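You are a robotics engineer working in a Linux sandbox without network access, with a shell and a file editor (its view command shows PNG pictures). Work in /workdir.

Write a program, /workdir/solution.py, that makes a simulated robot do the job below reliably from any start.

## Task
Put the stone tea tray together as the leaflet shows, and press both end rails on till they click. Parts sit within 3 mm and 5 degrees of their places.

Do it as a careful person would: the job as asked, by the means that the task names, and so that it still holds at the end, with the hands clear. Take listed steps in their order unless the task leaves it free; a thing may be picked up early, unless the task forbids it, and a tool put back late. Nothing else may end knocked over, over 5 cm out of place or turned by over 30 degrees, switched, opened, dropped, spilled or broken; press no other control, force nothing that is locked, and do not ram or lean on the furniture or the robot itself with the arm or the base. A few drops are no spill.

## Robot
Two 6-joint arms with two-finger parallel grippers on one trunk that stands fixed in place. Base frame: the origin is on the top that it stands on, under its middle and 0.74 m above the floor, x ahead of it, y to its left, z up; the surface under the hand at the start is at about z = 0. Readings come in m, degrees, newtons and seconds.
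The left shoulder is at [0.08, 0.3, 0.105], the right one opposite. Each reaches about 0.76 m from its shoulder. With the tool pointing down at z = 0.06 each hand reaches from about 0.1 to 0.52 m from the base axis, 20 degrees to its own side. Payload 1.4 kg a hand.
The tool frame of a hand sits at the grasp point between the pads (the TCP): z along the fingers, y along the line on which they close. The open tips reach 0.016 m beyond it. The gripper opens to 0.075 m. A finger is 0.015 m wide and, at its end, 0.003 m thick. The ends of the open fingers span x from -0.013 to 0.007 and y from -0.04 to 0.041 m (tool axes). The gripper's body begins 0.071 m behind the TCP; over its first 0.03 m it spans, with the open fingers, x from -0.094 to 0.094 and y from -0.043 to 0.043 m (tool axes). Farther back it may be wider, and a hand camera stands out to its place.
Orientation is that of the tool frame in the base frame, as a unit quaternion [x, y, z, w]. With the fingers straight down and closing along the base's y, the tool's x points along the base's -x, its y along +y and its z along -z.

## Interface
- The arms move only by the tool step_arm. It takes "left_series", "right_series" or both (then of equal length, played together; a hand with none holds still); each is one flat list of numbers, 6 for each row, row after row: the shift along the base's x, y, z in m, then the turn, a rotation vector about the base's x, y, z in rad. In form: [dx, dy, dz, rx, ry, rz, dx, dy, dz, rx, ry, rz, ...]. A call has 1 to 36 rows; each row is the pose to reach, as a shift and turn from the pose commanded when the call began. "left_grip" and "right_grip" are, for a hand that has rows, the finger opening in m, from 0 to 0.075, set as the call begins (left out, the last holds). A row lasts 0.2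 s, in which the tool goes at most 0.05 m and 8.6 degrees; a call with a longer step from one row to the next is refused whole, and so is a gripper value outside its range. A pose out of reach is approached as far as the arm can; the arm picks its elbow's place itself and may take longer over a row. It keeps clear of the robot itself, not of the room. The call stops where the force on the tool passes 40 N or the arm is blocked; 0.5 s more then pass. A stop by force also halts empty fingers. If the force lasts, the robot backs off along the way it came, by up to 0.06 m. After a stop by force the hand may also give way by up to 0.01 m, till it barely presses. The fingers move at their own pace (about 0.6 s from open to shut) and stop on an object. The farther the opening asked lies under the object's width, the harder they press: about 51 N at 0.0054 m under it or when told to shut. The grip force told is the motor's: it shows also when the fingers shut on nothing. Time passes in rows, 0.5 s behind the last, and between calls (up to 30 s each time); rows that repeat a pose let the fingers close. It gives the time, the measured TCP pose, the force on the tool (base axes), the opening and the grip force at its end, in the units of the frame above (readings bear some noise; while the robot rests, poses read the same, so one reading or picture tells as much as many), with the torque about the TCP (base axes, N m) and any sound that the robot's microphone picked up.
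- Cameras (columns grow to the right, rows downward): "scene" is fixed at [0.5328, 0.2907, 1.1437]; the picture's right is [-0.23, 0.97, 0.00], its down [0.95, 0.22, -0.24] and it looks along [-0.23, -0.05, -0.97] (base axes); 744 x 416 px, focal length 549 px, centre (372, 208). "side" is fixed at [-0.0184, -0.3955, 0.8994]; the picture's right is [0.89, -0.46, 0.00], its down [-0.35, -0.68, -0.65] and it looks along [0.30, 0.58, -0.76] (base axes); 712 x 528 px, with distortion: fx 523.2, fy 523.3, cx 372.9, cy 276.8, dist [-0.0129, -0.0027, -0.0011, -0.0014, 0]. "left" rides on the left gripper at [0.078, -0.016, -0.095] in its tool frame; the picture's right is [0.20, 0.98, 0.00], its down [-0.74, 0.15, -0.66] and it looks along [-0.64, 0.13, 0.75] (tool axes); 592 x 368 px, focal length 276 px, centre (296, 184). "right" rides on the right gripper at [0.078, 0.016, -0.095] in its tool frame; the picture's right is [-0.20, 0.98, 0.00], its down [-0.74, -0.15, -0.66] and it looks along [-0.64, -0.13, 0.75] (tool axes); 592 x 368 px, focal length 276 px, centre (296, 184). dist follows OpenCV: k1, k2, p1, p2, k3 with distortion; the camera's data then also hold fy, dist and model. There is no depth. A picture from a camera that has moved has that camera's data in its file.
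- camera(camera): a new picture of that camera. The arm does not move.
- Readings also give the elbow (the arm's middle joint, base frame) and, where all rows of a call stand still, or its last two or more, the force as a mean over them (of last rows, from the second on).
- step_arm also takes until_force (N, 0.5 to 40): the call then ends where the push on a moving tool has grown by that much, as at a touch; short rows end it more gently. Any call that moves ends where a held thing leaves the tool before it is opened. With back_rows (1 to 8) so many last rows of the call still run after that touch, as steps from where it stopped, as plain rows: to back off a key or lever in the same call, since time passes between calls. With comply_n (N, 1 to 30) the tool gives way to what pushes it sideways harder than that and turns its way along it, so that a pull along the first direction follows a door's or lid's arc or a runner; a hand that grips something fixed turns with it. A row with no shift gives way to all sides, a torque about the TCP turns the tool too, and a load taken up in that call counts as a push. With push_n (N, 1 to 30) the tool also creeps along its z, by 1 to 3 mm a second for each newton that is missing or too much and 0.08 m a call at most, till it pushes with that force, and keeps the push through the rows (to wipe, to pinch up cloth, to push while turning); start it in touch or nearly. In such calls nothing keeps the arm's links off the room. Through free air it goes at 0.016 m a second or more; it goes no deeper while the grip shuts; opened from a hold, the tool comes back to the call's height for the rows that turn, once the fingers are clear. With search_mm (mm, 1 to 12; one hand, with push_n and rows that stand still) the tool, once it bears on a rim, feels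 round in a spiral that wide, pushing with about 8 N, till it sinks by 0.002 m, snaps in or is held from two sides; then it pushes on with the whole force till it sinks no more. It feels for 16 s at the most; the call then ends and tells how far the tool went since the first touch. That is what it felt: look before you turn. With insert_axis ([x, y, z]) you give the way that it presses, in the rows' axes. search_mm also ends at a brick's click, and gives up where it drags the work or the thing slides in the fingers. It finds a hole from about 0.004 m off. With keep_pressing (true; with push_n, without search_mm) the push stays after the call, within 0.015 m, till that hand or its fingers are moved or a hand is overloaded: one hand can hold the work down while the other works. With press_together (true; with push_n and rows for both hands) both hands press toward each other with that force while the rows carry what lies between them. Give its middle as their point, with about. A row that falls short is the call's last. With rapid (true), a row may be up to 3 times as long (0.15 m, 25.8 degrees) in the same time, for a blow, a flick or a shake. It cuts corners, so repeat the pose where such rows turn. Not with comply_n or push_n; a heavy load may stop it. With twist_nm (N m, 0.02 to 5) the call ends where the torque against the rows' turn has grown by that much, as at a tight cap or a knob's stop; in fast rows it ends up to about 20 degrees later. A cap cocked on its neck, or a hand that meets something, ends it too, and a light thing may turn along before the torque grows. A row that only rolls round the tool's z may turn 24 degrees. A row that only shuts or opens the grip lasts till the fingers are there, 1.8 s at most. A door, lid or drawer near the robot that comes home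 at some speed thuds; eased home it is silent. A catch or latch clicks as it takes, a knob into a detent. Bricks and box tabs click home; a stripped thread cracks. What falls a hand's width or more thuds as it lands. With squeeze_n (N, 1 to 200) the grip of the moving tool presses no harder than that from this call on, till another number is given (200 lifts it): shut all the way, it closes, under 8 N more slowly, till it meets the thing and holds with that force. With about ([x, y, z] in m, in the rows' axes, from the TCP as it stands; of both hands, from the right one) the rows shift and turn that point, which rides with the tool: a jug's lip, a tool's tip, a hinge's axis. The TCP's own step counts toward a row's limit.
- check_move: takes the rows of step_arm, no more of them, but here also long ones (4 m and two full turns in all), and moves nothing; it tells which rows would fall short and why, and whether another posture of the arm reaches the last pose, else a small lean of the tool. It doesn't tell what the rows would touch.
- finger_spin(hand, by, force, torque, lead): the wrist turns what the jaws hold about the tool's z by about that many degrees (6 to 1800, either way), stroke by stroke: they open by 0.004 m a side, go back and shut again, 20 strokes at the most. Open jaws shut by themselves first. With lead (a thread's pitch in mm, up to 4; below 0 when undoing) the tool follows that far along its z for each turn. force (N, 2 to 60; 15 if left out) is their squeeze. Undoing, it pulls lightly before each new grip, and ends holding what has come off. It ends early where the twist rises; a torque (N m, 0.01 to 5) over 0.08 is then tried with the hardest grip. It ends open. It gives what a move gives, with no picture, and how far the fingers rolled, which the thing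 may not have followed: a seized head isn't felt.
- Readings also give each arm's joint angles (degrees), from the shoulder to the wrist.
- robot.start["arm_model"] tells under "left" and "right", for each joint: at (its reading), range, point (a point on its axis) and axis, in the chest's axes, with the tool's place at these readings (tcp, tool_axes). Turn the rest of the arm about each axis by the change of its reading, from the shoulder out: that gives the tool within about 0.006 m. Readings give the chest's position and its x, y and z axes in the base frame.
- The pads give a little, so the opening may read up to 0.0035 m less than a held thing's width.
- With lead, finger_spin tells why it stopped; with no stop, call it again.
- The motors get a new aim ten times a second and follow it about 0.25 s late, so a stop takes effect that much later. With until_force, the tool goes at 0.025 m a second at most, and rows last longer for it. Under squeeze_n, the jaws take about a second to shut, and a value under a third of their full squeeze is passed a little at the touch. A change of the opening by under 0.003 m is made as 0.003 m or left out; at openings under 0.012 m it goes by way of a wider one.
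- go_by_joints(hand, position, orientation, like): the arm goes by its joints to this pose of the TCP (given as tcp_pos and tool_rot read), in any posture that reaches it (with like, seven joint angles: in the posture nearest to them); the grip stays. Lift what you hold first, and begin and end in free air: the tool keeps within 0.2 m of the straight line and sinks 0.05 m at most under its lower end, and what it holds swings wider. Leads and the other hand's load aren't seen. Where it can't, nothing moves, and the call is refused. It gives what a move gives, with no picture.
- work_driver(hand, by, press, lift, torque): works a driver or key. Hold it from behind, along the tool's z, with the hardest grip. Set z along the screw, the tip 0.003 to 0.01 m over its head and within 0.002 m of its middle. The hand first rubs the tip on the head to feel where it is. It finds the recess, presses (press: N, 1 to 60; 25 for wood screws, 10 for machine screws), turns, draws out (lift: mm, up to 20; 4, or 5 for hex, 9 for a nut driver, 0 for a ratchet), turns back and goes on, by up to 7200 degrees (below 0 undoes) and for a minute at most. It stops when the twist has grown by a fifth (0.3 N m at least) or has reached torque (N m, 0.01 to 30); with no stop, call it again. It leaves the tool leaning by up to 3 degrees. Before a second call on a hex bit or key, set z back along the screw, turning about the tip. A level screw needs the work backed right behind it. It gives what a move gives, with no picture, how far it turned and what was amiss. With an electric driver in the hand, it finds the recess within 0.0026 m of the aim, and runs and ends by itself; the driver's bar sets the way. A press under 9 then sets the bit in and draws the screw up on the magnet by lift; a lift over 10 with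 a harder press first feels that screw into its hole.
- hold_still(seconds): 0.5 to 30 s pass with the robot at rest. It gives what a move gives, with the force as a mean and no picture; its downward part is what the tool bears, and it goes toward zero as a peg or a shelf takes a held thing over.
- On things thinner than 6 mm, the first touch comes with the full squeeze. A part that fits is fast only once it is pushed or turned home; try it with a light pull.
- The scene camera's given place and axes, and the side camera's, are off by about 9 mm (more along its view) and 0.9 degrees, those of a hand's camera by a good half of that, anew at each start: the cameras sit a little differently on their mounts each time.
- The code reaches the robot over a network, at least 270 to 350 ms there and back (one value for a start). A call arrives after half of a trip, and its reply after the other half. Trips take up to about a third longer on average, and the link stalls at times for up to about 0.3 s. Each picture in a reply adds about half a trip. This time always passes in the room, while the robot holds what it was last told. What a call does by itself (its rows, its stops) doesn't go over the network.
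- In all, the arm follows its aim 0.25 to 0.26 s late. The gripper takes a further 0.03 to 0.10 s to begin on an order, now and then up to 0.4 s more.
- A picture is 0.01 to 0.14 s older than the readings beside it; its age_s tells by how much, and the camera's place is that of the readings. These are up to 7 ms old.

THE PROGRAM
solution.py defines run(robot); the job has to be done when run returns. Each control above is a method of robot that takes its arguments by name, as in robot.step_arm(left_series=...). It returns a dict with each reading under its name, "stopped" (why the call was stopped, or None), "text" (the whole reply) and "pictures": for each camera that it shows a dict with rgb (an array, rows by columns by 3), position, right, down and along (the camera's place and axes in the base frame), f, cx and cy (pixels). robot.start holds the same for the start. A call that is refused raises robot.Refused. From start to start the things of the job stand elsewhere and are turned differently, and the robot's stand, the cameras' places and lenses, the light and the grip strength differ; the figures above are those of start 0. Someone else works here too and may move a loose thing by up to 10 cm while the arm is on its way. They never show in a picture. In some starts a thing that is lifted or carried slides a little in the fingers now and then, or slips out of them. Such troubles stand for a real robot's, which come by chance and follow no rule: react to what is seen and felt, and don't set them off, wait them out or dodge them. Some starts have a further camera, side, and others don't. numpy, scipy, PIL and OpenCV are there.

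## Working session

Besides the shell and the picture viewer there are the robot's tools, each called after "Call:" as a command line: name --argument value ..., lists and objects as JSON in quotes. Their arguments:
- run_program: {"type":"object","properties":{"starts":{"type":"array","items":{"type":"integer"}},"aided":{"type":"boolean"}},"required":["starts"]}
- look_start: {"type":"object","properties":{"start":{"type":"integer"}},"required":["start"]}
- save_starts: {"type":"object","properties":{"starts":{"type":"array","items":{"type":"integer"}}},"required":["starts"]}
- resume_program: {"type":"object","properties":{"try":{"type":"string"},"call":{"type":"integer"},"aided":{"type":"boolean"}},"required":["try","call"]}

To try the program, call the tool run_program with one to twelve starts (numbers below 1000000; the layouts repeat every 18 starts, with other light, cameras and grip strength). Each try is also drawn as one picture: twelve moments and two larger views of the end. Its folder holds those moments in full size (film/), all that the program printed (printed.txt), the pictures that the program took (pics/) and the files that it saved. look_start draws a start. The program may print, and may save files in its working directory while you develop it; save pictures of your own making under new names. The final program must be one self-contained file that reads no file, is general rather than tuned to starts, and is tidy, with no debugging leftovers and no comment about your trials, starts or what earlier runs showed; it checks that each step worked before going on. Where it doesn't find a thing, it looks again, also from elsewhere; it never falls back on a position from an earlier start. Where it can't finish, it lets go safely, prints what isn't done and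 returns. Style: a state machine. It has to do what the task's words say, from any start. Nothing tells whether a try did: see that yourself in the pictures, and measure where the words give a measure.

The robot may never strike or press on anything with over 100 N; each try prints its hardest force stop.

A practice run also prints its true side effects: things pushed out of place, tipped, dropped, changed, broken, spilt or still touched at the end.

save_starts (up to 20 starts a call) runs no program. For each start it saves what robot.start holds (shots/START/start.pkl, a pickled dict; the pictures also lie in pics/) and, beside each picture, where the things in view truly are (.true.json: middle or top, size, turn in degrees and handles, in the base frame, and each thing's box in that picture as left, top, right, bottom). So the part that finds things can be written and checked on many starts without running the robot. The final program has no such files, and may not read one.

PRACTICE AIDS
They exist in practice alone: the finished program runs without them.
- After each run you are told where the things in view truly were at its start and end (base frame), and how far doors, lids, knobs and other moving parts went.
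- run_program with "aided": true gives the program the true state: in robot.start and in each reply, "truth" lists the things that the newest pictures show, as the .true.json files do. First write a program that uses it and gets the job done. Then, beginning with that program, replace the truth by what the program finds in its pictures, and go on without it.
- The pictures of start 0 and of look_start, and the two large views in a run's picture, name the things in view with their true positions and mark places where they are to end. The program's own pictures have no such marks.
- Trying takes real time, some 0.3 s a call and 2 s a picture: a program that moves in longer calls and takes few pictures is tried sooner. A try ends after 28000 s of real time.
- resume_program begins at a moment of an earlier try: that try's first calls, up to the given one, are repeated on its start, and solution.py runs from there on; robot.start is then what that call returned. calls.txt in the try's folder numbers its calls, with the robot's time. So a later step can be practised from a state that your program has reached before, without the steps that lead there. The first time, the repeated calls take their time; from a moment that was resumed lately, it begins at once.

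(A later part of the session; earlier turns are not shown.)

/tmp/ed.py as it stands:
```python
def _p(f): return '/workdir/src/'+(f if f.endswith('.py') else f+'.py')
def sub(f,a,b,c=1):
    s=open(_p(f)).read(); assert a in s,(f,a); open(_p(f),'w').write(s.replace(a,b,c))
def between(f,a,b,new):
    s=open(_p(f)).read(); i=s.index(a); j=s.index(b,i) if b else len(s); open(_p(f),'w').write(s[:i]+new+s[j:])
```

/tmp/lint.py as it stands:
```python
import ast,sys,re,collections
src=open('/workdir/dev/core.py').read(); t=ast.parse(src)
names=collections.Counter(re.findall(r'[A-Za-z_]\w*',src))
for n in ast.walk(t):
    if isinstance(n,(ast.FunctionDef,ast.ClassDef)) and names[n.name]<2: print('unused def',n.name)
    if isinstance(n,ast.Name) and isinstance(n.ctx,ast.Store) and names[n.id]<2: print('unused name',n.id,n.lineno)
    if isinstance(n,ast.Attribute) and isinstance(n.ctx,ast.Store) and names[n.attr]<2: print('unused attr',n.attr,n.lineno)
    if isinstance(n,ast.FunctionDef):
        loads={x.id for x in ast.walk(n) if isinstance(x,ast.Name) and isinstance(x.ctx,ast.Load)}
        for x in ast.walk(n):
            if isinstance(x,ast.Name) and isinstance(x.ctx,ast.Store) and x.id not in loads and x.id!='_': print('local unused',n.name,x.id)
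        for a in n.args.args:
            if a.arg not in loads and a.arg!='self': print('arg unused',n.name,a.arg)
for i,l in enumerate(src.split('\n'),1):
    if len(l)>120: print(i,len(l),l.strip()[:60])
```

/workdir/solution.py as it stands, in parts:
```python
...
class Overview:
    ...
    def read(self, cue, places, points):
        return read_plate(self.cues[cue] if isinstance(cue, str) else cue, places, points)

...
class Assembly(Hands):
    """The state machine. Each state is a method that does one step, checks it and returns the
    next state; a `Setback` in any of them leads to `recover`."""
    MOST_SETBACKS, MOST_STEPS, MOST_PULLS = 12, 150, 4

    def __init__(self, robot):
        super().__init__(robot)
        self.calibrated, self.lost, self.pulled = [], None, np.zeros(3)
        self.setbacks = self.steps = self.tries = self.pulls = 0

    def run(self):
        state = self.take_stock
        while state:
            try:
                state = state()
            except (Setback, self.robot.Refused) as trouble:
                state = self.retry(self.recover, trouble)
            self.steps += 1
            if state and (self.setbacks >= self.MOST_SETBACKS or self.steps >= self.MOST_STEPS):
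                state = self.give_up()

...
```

```bash
cd /workdir && python3 /tmp/lint.py; cat dev/build.sh; dev/build.sh final; wc solution.py; python3 -c "import ast;ast.parse(open('solution.py').read())"; grep -n "truth\|open(\|pickle\|detail\|start [0-9]\|TODO\|debug" solution.py; cat src/a_geom.py
```

```text
unused attr detail 747
747 171 self.detail = (chosen, pixels, normals, found, miss, agrees,
#!/bin/bash
cd /workdir; cat src/*.py | sed 's/^\(        \)return Match(rows, vectors.T/\1self.detail = (chosen, pixels, normals, found, miss, agrees, J); return Match(rows, vectors.T/' > dev/core.py
if [ "$1" = final ]; then cat src/*.py > solution.py; elif [ -n "$1" ]; then cat dev/core.py "$@" > solution.py; fi
  2444  15175 124157 solution.py
"""Puts the stone tea tray together: drip pan, bearers, pale slats, dark slats, end rails.

Lengths are in metres and joint angles in degrees; poses are 4 x 4 matrices, and small
changes of a pose are 6-vectors (shift, rotation vector). A Kalman filter holds the poses
of all things and cameras together with the errors of the arms, and every picture feeds it
through a match of model edges. The job itself is the state machine `Assembly`.
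"""
import itertools
from collections import defaultdict, namedtuple
from dataclasses import dataclass

import cv2
import numpy as np
from scipy.ndimage import gaussian_filter1d
from scipy.spatial.transform import Rotation

MM = 1e-3
DEG = np.pi / 180
cv2.setNumThreads(1)


class Setback(Exception):
    """A step did not work; the message tells what was seen or felt."""


# ---------------------------------------------------------------- poses

def pose(position=(0, 0, 0), rotation=np.eye(3)):
    T = np.eye(4)
    T[:3, :3], T[:3, 3] = rotation, position
    return T


def shift(x=0.0, y=0.0, z=0.0):
    return pose((x, y, z))


def turn(axis, degrees):
    """Rotation about the x, y or z axis."""
    i, j = {"x": (1, 2), "y": (2, 0), "z": (0, 1)}[axis]
    T = np.eye(4)
    T[i, i] = T[j, j] = np.cos(degrees * DEG)
    T[j, i] = np.sin(degrees * DEG)
    T[i, j] = -T[j, i]
    return T


def inverse(T):
    return pose(-T[:3, :3].T @ T[:3, 3], T[:3, :3].T)


def exp(step):
    return pose(step[:3], cv2.Rodrigues(np.array(step[3:], float))[0])


def log(T):
    return np.concatenate([T[:3, 3], Rotation.from_matrix(T[:3, :3]).as_rotvec()])


def apply(T, points):
    return np.asarray(points) @ T[:3, :3].T + T[:3, 3]


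def adjoint(T):
    """Carries a small change of pose from the axes of T to the axes that T is given in."""
    x, y, z = T[:3, 3]
    A = np.zeros((6, 6))
    A[:3, :3] = A[3:, 3:] = T[:3, :3]
    A[:3, 3:] = np.array([[0, -z, y], [z, 0, -x], [-y, x, 0]]) @ T[:3, :3]
    return A


def heading(T):
    return np.arctan2(T[1, 0], T[0, 0]) / DEG


def level(T, height=0.0):
    """The level pose with the same place on the table and the same heading."""
    return shift(*T[:2, 3], height) @ turn("z", heading(T))


def apart(A, B):
    """Distance between two poses as seen from above."""
    return np.linalg.norm((A - B)[:2, 3])


def spread(x=0.0, y=0.0, z=0.0, roll=0.0, pitch=0.0, yaw=0.0):
    """Standard deviations of a pose, from millimetres and degrees."""
    return np.array([x * MM, y * MM, z * MM, roll * DEG, pitch * DEG, yaw * DEG])


def covariance(sigma):
    """From standard deviations, or from a matrix whose columns are independent deviations."""
    return np.diag(np.square(sigma)) if np.ndim(sigma) == 1 else sigma @ sigma.T


# ---------------------------------------------------------------- arm kinematics

SIDE = {"left": 1, "right": -1}
DOWN = np.diag([-1.0, 1.0, -1.0, 1.0])
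TCP_FROM_WRIST = np.array([0.044, 0, 0.1663])
UPPER_ARM, FOREARM, ELBOW_OFFSET, WRIST_LINK = 0.264, 0.245, 0.06, 0.074
JOINT_MIN = np.array([-148.0, -88, 2, -88, -88, -118])
JOINT_MAX = np.array([148.0, 118, 175, 88, 88, 118])
JOINT_AXES = (2, 1, 1, 1, 0, 2)
JOINT_STIFFNESS = np.array([80.0, 80, 80, 10, 10, 10])
FINGERTIP = 16 * MM


def arm_base(hand):
    return shift(0.06, 0.3 * SIDE[hand], 0.105)


def links(base, q):
    """The frames of the six joints and, last, that of the tool."""
    steps = (turn("z", q[0]),
             shift(x=0.02) @ turn("y", q[1]),
             shift(z=UPPER_ARM) @ turn("y", q[2] - 90),
             shift(FOREARM, 0, ELBOW_OFFSET) @ turn("y", q[3] - 90),
             shift(z=-WRIST_LINK) @ turn("x", q[4]),
             turn("z", q[5]),
             DOWN @ pose(TCP_FROM_WRIST))
    return np.array(list(itertools.accumulate(steps, np.matmul, initial=base))[1:])


def solve_joints(base, T):
    """Joint angles for a tool pose, regardless of their limits; None if it is too far."""
    T = inverse(base) @ T
    wrist = T[:3, 3] - T[:3, :3] @ TCP_FROM_WRIST
    swing = np.arctan2(wrist[1], wrist[0])
    R = turn("z", -swing / DEG) @ T @ DOWN
    pitch = np.arctan2(R[0, 2], R[2, 2])
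    out = np.hypot(wrist[0], wrist[1]) - 0.02 + WRIST_LINK * np.sin(pitch)
    up = wrist[2] + WRIST_LINK * np.cos(pitch)
    lower = np.hypot(FOREARM, ELBOW_OFFSET)
    cosine = (out ** 2 + up ** 2 - UPPER_ARM ** 2 - lower ** 2) / (2 * UPPER_ARM * lower)
    if abs(cosine) > 0.97:
        return None
    bend = np.arccos(cosine)
    shoulder = np.arctan2(out, up) - np.arctan2(lower * np.sin(bend), UPPER_ARM + lower * cosine)
    elbow = bend + np.arctan2(ELBOW_OFFSET, FOREARM)
    return np.array([swing, shoulder, elbow, pitch + np.pi - shoulder - elbow,
                     -np.arcsin(np.clip(R[1, 2], -1, 1)), np.arctan2(R[1, 0], R[1, 1])]) / DEG


def joint_room(q):
    """Degrees left to the nearest joint limit."""
    return -np.inf if q is None else min((q - JOINT_MIN).min(), (JOINT_MAX - q).min())


def gravity_torques(frames):
    joints, axes = frames[:6, :3, 3], frames[range(6), :3, JOINT_AXES]
    centres = np.vstack([joints[0], (joints[1:4] + joints[2:5]) / 2, joints[4],
                         apply(frames[6], (-0.035, 0, -0.09))])
    weights = 9.81 * np.triu(np.tile([0, 1.5, 1.0, 0.45, 0.4, 0.7], (6, 1)))
    levers = weights @ centres - weights.sum(1)[:, None] * joints
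    return levers[:, 0] * axes[:, 1] - levers[:, 1] * axes[:, 0]


def bracing(frames):
    """By how much the commands must lead the joints for each newton that the fingertips press down with."""
    joints, axes = frames[:6, :3, 3], frames[range(6), :3, JOINT_AXES]
    return -np.cross(axes, apply(frames[6], (0, 0, FINGERTIP)) - joints)[:, 2] / JOINT_STIFFNESS / DEG


def camera_mount(hand):
    along = np.array([-0.6429, 0.1331 * SIDE[hand], 0.7543])
    along /= np.linalg.norm(along)
    right = np.array([along[1], -along[0], 0]) / np.hypot(along[0], along[1])
    return pose((0.078, -0.016 * SIDE[hand], -0.0945), np.column_stack([right, np.cross(along, right), along]))


# ---------------------------------------------------------------- the filter

class Filter:
    """Joint covariance of all that is estimated; each member keeps its own mean."""

    def __init__(self):
        self.cov = np.zeros((0, 0))
        self.members = []

    def enrol(self, member, sigma):
        size = len(self.cov)
        self.cov = np.pad(self.cov, (0, len(sigma)))
        self.members.append(member)
        member.slot = slice(size, size + len(sigma))
        self.blur(member.slot, sigma)

    def blur(self, slot, sigma):
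        self.cov[slot, slot] += covariance(sigma)

    def fade(self, slot, keep):
        self.cov[slot] *= np.reshape(keep, (-1, 1))
        self.cov[:, slot] *= keep

    def select(self, slot):
        return np.eye(len(self.cov))[slot]

    def replace(self, slot, J):
        """Makes a member a linear function of all that was estimated so far."""
        change = np.eye(len(self.cov))
        change[slot] = J
        self.cov = change @ self.cov @ change.T

    def surprise(self, J, residual):
        return residual @ np.linalg.solve(J @ self.cov @ J.T + np.eye(len(J)), residual)

    def update(self, J, residual):
        """Takes in measurements whose noise has unit variance."""
        cross = self.cov @ J.T
        gain = np.linalg.solve(J @ cross + np.eye(len(J)), cross.T).T
        self.cov -= gain @ cross.T
        self.cov = (self.cov + self.cov.T) / 2
        step = gain @ residual
        for member in self.members:
            member.correct(step[member.slot])


class Frame:
    """An uncertain pose, given in the base frame or in a parent that carries it."""

    def __init__(self, estimate, local, sigma, parent=None):
        self.filter, self.local, self.parent = estimate, local, parent
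        estimate.enrol(self, sigma)

    @property
    def world(self):
        return self.local if self.parent is None else self.parent.world @ self.local

    def jacobian(self):
        J = np.zeros((6, len(self.filter.cov))) if self.parent is None else self.parent.jacobian()
        J[:, self.slot] += adjoint(self.world)
        return J

    def against(self, other):
        """Jacobian of this pose as seen from another frame, in its own axes."""
        return adjoint(inverse(self.world)) @ (self.jacobian() - (0 if other is None else other.jacobian()))

    def correct(self, step):
        self.local = self.local @ exp(step)

    def loosen(self, sigma):
        self.filter.blur(self.slot, sigma)

    def reset(self, local, sigma, parent=None):
        self.local, self.parent = local, parent
        self.filter.fade(self.slot, 0.0)
        self.loosen(sigma)

    def move(self, offset):
        """Takes another frame on the same body for this one."""
        self.filter.replace(self.slot, adjoint(inverse(offset)) @ self.filter.select(self.slot))
        self.local = self.local @ offset

    def pin(self, local, sigma):
        """Takes in the knowledge that the pose is this one, as far as the deviations are finite."""
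        self.filter.update(self.filter.select(self.slot) / sigma[:, None], log(inverse(self.local) @ local) / sigma)

    def attach(self, parent):
        """Hands the frame over to another parent without moving it."""
        self.filter.replace(self.slot, self.against(parent))
        self.local = self.world if parent is None else inverse(parent.world) @ self.world
        self.parent = parent


class Tool:
    """Where the tool truly is for given joint readings.

    Each joint has a fixed offset, a sag under gravity, a backlash, and a rest that changes
    whenever it moves.
    """
    REST = np.array([0.07, 0.04, 0.04, 0.06, 0.06, 0.06])
    DRIFT = np.array([0.01, 0.015, 0.015, 0.025, 0.025, 0.025])

    def __init__(self, estimate, hand, q):
        self.filter, self.q, self.slack = estimate, q, np.zeros(6)
        lean = exp([0, 0, 0, 0.25 * DEG * SIDE[hand], -0.75 * DEG, 0])
        self.base = Frame(estimate, arm_base(hand) @ lean, spread(6, 5, 3, 0.3, 0.3, 0))
        self.errors = np.array([np.zeros(6), [0, 0.035, 0.02, 0.3, 0.5, 0],
                                [-0.14, -0.04, -0.02, -0.02, -0.02, -0.02], np.zeros(6)])
        estimate.enrol(self, np.concatenate([[1, 0.7, 1.2, 3, 3, 3], [0, 0.03, 0.06, 0.3, 0.4, 0.1],
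                                             [0.04, 0.02, 0.02, 0.02, 0.02, 0.02], self.REST]))
        self.correct(np.zeros(24))

    def correct(self, step):
        self.errors = self.errors + step.reshape(4, 6)
        self.frames = links(self.base.local, self.q + self.deviation(self.q))
        self.world = self.frames[6]

    def factors(self, q):
        return np.array([np.ones(6), gravity_torques(links(self.base.local, q)), self.slack, np.ones(6)])

    def deviation(self, q):
        return (self.errors * self.factors(q)).sum(0)

    def twists(self):
        """Motion of the tool for one degree of each joint."""
        axes = self.frames[range(6), :3, JOINT_AXES]
        return np.hstack([np.cross(self.frames[:6, :3, 3], axes), axes]).T * DEG

    def jacobian(self):
        J = self.base.jacobian()
        J[:, self.slot] = np.tile(self.twists(), 4) * self.factors(self.q).ravel()
        return J

    def moved_to(self, q, slack=None):
        """Takes new joint readings; `slack` tells on which side the backlash now lies."""
        travel = q - self.q
        keep = np.exp(-np.abs(travel) / 0.6)
        rest = slice(self.slot.stop - 6, self.slot.stop)
        self.filter.fade(rest, keep)
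        self.filter.blur(rest, self.REST * np.sqrt(1 - keep ** 2))
        self.filter.blur(slice(self.slot.start, self.slot.start + 6), self.DRIFT * np.sqrt(np.abs(travel).max() / 30))
        self.errors[3] *= keep
        self.q, self.slack = q, np.clip(self.slack + travel / 0.14, -1, 1) if slack is None else slack
        self.correct(np.zeros(24))

    def at(self, q):
        return links(self.base.local, q + self.deviation(q))[6]

    def readings_for(self, T):
        q = solve_joints(self.base.local, T)
        return None if q is None else q - self.deviation(q - self.errors[0])
```

```bash
cd /workdir && cat src/d_survey.py
```

```text
# ---------------------------------------------------------------- finding things on the table

Plate = namedtuple("Plate", "image seen")
PLATE_ORIGIN, PLATE_STEP, PLATE_SIZE = np.array([-0.06, -0.95]), 2.5 * MM, (350, 760)


class Sighting:
    """A thing as a fixed camera saw it; its place follows what is learnt about that camera."""

    def __init__(self, kind, T, score=1.0, camera=None, to_camera=np.eye(4)):
        self.kind, self.score, self.camera = kind, score, camera
        self.seen, self.height = to_camera @ T, T[2, 3]

    @property
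    def pose(self):
        if self.camera is None:
            return self.seen
        T, eye = self.camera.world @ self.seen, self.camera.world[:3, 3]
        return pose(eye + (T[:3, 3] - eye) * (self.height - eye[2]) / (T[2, 3] - eye[2])) @ turn("z", heading(T))


def plate_points():
    return PLATE_ORIGIN + PLATE_STEP * np.stack(np.meshgrid(*map(np.arange, PLATE_SIZE), indexing="ij"), -1)


def paint_plate(plate, corners, value):
    cells = ((corners[:, :2] - PLATE_ORIGIN) / PLATE_STEP).round().astype(np.int32)
    cv2.fillConvexPoly(plate, cv2.convexHull(np.ascontiguousarray(cells[:, ::-1])), value)


def read_plate(plate, places, points):
    """The values under a template's points, for each row of x, y and heading."""
    cos, sin = np.cos(places[:, 2:] * DEG), np.sin(places[:, 2:] * DEG)
    x = places[:, :1] + cos * points[:, 0] - sin * points[:, 1] - PLATE_ORIGIN[0]
    y = places[:, 1:2] + sin * points[:, 0] + cos * points[:, 1] - PLATE_ORIGIN[1]
    return cv2.remap(plate, (y / PLATE_STEP).astype(np.float32), (x / PLATE_STEP).astype(np.float32),
                     cv2.INTER_LINEAR, borderMode=cv2.BORDER_CONSTANT, borderValue=np.nan)


def best_places(score, seeds, spacing, angles, count):
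    """Local maxima of a template's score, from starting points on a grid."""
    centres = plate_points()[::spacing, ::spacing][seeds[::spacing, ::spacing]]
    if not len(centres):
        return []
    rough = np.array([score(np.column_stack([centres, np.full(len(centres), a)])) for a in angles])
    places, values = np.column_stack([centres, angles[rough.argmax(0)]]), rough.max(0)
    random, found = np.random.default_rng(0), []
    while len(found) < count and values.max() > 0.1:
        place = start = places[values.argmax()]
        for scale in (2, 1, 0.5, 0.3):
            moves = random.normal(size=(300, 3)) * (5 * MM, 2 * MM, 1) * scale
            moves[:, :2] = moves[:, :2] @ turn("z", place[2])[:2, :2].T
            tries = np.vstack([place, place + moves])
            place = tries[score(tries).argmax()]
        found.append((score(place[None])[0], place))
        offsets = (places[:, :2] - start[:2]) @ turn("z", place[2])[:2, :2]
        values[(np.abs(offsets) < (0.06, 0.012)).all(1)] = 0
    return sorted(found, key=lambda entry: -entry[0])


def flatten(view, height):
    """The level plane at a height, as a view shows it where the robot leaves it free."""
    points = apply(inverse(view.camera.world), np.dstack([plate_points(), np.full(PLATE_SIZE, height)]))
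    pixels = view.project(points)
    seen = view.shows(pixels, 1) & (points[..., 2] > 0.05)
    return Plate(view.sample(pixels) * seen[..., None], seen)


def strip(x0, x1, y, count):
    return np.column_stack([np.linspace(x0, x1, count), np.full(count, y)]) * MM


def ring(x, y, count):
    """Points round a rectangle, leaving out its corners."""
    along, across = (strip(20 - a, a - 20, b, count) for a, b in ((x, y), (y, x)))
    return np.vstack([along, -along, across[:, ::-1], -across[:, ::-1]])


TEMPLATES = {TRAY: [(1, "stone", ring(128, 95, 8)), (0.3, "stone", ring(132, 99, 8)),
                    (-0.3, "stone", ring(141, 108, 8)), (-0.7, "stone", ring(165, 132, 8))],
             PAN: [(1, "white", np.vstack([ring(95, 62, 6), ring(55, 30, 3)])), (-0.4, "white", strip(-18, 18, 0, 5)),
                   (-1, "table", ring(112, 79, 8)), (-0.7, "white", ring(126, 93, 8)),
                   (0.3, "table", ring(126, 93, 8))]}


class Overview:
    """Colour cues in a view of the table, and templates that find the things in them."""

    def __init__(self, view):
        self.low, self.high = flatten(view, 0.012), flatten(view, 0.05)
        self.source, self.eye = (view.camera, inverse(view.camera.world)), view.camera.world[:3, 3]
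        bare, self.table_colour = self.bare_table()
        self.cues = {**self.colour_cues(self.low), "stone": self.colour_cues(self.high)["stone"]}
        _, labels, stats, _ = cv2.connectedComponentsWithStats(cv2.morphologyEx(bare, cv2.MORPH_OPEN, np.ones((7, 7))))
        large = np.flatnonzero(stats[1:, cv2.CC_STAT_AREA] > 0.15 * stats[1:, cv2.CC_STAT_AREA].max(initial=0)) + 1
        if not len(large):
            raise Setback("the table is not in sight")
        self.top = np.zeros(PLATE_SIZE, np.uint8)
        cv2.fillConvexPoly(self.top, cv2.convexHull(cv2.findNonZero(np.isin(labels, large).astype(np.uint8))), 1)
        self.open = cv2.erode(self.top, np.ones((3, 3))).astype(np.float32)
        for foot, size in (((0, 0, 0.02), 0.04), ((0.06, 0.3, 0), 0.1), ((0.06, -0.3, 0), 0.1)):
            self.claim(pose(foot), np.array([-0.04, -size, 0]), np.array([0.04, size, 0]), 0)

    def bare_table(self):
        """Where the table is bare, and its colour everywhere, as light and soft shadows shade it."""
        x, y = plate_points().transpose(2, 0, 1)
        logs = np.log(self.low.image + 1)
        tints = cv2.blur(np.diff(logs, axis=-1), (3, 3))
        ahead = self.low.seen & (x > 0.05) & (x < 0.5) & (np.abs(y) < 0.45)
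        if ahead.sum() < 500:
            raise Setback("the table is not in sight")
        samples = tints[ahead][::7]
        crowd = [(np.abs(samples - tint).max(1) < 0.06).sum() for tint in samples[::20]]
        bare = self.low.seen & (np.abs(tints - samples[::20][np.argmax(crowd)]).max(-1) < 0.09)
        colour = np.median(logs[bare & ahead], axis=0)
        bare &= logs[..., 0] > colour[0] - 1
        for _ in range(3):
            for radius, trust in ((51, 1e-3), (21, 0.05)):
                near = [cv2.blur(cv2.blur(field.astype(np.float32), (radius, radius)), (radius, radius))
                        for field in (logs * bare[..., None], bare)]
                colour = (near[0] + trust * colour) / (near[1][..., None] + trust)
            bare = self.low.seen & (np.abs(tints - np.diff(colour, axis=-1)).max(-1) < 0.06)
            bare &= np.abs(logs - colour)[..., 0] < 0.25
        return bare.astype(np.uint8), np.exp(colour)

    def colour_cues(self, plate):
        red, green, blue = ((plate.image + 1) / self.table_colour).transpose(2, 0, 1)
        hue = np.log(green / red)
        grey = ((hue - 0.12) / 0.12).clip(0, 1)
        pale = np.minimum(green - 1, 2.5 * (green - blue)).clip(-0.05, 0.6)
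        too_light = np.maximum(pale - 0.12, green - 1.4).clip(0)
        white = ((np.minimum(green, blue) - 0.9) / 0.4).clip(0, 1) * ((blue / green - 0.85) / 0.1).clip(0, 1)
        cues = {"table": ((0.17 - hue) / 0.07).clip(0, 1) * ((red - 0.3) / 0.15).clip(0, 1),
                "pale": pale,
                "dark": (0.5 * (0.85 - red).clip(0) + hue.clip(-0.1, 0.25) - 3 * too_light).clip(-0.02),
                "stone": grey * ((0.85 - red) / 0.15).clip(0, 1),
                "white": grey * white}
        return {name: np.where(plate.seen, cue, np.nan).astype(np.float32) for name, cue in cues.items()}

    def read(self, cue, places, points):
        return read_plate(self.cues[cue] if isinstance(cue, str) else cue, places, points)

    def share(self, cue, places, points, unseen=0.4):
        return np.nan_to_num(self.read(cue, places, points), nan=unseen).mean(1)

    def bar_score(self, places, cue, length, width):
        """How well a bar stands out from both its flanks along its length, and not beyond."""
        beyond = length / 2 + np.array([8, 15, 22])
        stations = np.concatenate([np.linspace(5 - length / 2, length / 2 - 5, 16), beyond, -beyond])
        lines = [(cue, s * y) for y in (width / 2 - 5, width / 2 + 8) for s in SIGNS] + [(self.open, 0)]
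        one, other, *flanks, free = (self.read(image, places, np.outer(stations, (MM, 0)) + (0, y * MM))
                                     for image, y in lines)
        ridge = (np.minimum(one, other) - np.fmax(*flanks).clip(0)) / (np.maximum(one, other) + 0.06)
        ridge = np.nan_to_num(1.3 * ridge.clip(-0.15) * free, nan=0.25)
        return 0.8 * ridge[:, :16].mean(1) + 0.2 * ridge[:, [0, 15]].mean(1) - 0.6 * ridge[:, 16:].clip(0).mean(1)

    def score(self, kind, places):
        if kind in TEMPLATES:
            return sum(weight * self.share(cue, places, points) for weight, cue, points in TEMPLATES[kind])
        length, width = (kind.shape.high - kind.shape.low)[:2] / MM
        score = self.bar_score(places, kind.wood, length, width)
        return np.maximum(score, self.bar_score(places, "dark", length, 14) - 0.15) if kind is RAIL else score

    def leaflet_score(self, places):
        """The leaflet's white foot, with no white before it or beyond its ends."""
        foot = self.share("white", places, np.vstack([strip(-200, 200, y, 14)[:, ::-1] for y in (4, 9)]))
        before = self.share("white", places, np.vstack([strip(-200, 200, y, 14)[:, ::-1] for y in (-6, -14)]))
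        beside = self.share("white", places, np.vstack([strip(220, 250, 6, 3)[:, ::-1] * (1, s) for s in SIGNS]))
        facing = np.cos((places[:, 2] - np.arctan2(places[:, 1], places[:, 0] + 0.5) / DEG) * DEG) > 0.7
        return (foot - before - 0.3 * beside) * facing

    def claim(self, T, low, high, margin):
        """Takes the patch that a thing covers out of the search for others."""
        corners = apply(T, list(itertools.product(*zip(low - margin, high + margin))))
        corners = self.eye + (corners - self.eye) * ((0.012 - self.eye[2]) / (corners[:, 2] - self.eye[2]))[:, None]
        paint_plate(self.open, corners, 0)

    def sighting(self, kind, value, place):
        """Moves a find from the plane that it was made in to the height of the thing's top."""
        plane, top = (0.05, 0.054) if kind is TRAY else (0.012, kind.rest + kind.shape.high[2] - 3 * MM)
        centre = self.eye[:2] + (place[:2] - self.eye[:2]) * (top - self.eye[2]) / (plane - self.eye[2])
        return Sighting(kind, shift(*centre, kind.rest) @ turn("z", place[2]), value, *self.source)

    def find_leaflet(self):
        far_side = (cv2.dilate(self.top, np.ones((9, 9))) > 0) & (plate_points()[..., 0] > 0.3)
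        seeds = far_side & (self.cues["white"] > 0.5)
        for value, place in best_places(self.leaflet_score, seeds, 3, np.arange(-60.0, 61, 3), 3)[:1]:
            if value > 0.45:
                T = shift(*place[:2]) @ turn("z", place[2])
                self.claim(T, np.array([0, -0.21, 0]), np.array([0.3, 0.21, 0.02]), 0.01)
                return Sighting(LEAFLET, T, value, *self.source)
        return None

    def find(self, kinds, limit, counts):
        """The best places for things of these kinds, none of them on the patch of another."""
        finds = []
        for kind in kinds:
            seeds, spacing, step = self.open > 0, 4, 6.0
            if kind not in TEMPLATES:
                cue = np.nan_to_num(self.cues[kind.wood])
                seeds, spacing, step = seeds & (cv2.GaussianBlur(cue, (0, 0), 1) > 0.05), 2, 3.0
            finds += [(value, place, kind) for value, place in best_places(
                lambda places: self.score(kind, places), seeds, spacing, np.arange(0, 180, step), 2 * counts[kind] + 2)]
        sightings = []
        for value, place, kind in sorted(finds, key=lambda entry: -entry[0]):
            free = self.share(self.open, place[None], strip(-50, 50, 0, 9), 0)[0]
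            if value > limit and free > 0.6 and sum(s.kind is kind for s in sightings) < counts[kind]:
                sightings.append(self.sighting(kind, value, place))
                self.claim(sightings[-1].pose, kind.shape.low, kind.shape.high, 3 * MM)
        return sightings
```

```bash
cd /workdir && python3 - <<'E'
exec(open('/tmp/ed.py').read())
sub('h_job','except (Setback, self.robot.Refused) as trouble:','except self.troubles as trouble:',2)
sub('h_job','''        self.calibrated, self.lost, self.pulled = [], None, np.zeros(3)
''','''        self.troubles = (Setback, robot.Refused, ValueError)
        self.calibrated, self.lost, self.pulled = [], None, np.zeros(3)
''')
sub('h_job','''    next state; a `Setback` in any of them leads to `recover`."""''','''    next state; a `Setback`, a refused call or a failed computation in any of them leads to `recover`."""''')
E
dev/build.sh final; python3 /tmp/lint.py; awk 'length>120' solution.py; python3 -c "
import numpy as np; print(issubclass(np.linalg.LinAlgError,ValueError)); import solution"; rm -rf __pycache__; md5sum solution.py; cp solution.py /tmp/final_047.py
```

```text
unused attr detail 747
747 171 self.detail = (chosen, pixels, normals, found, miss, agrees,
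True
4484c49cf56f419f4eae0b94e8e6f872  solution.py
```

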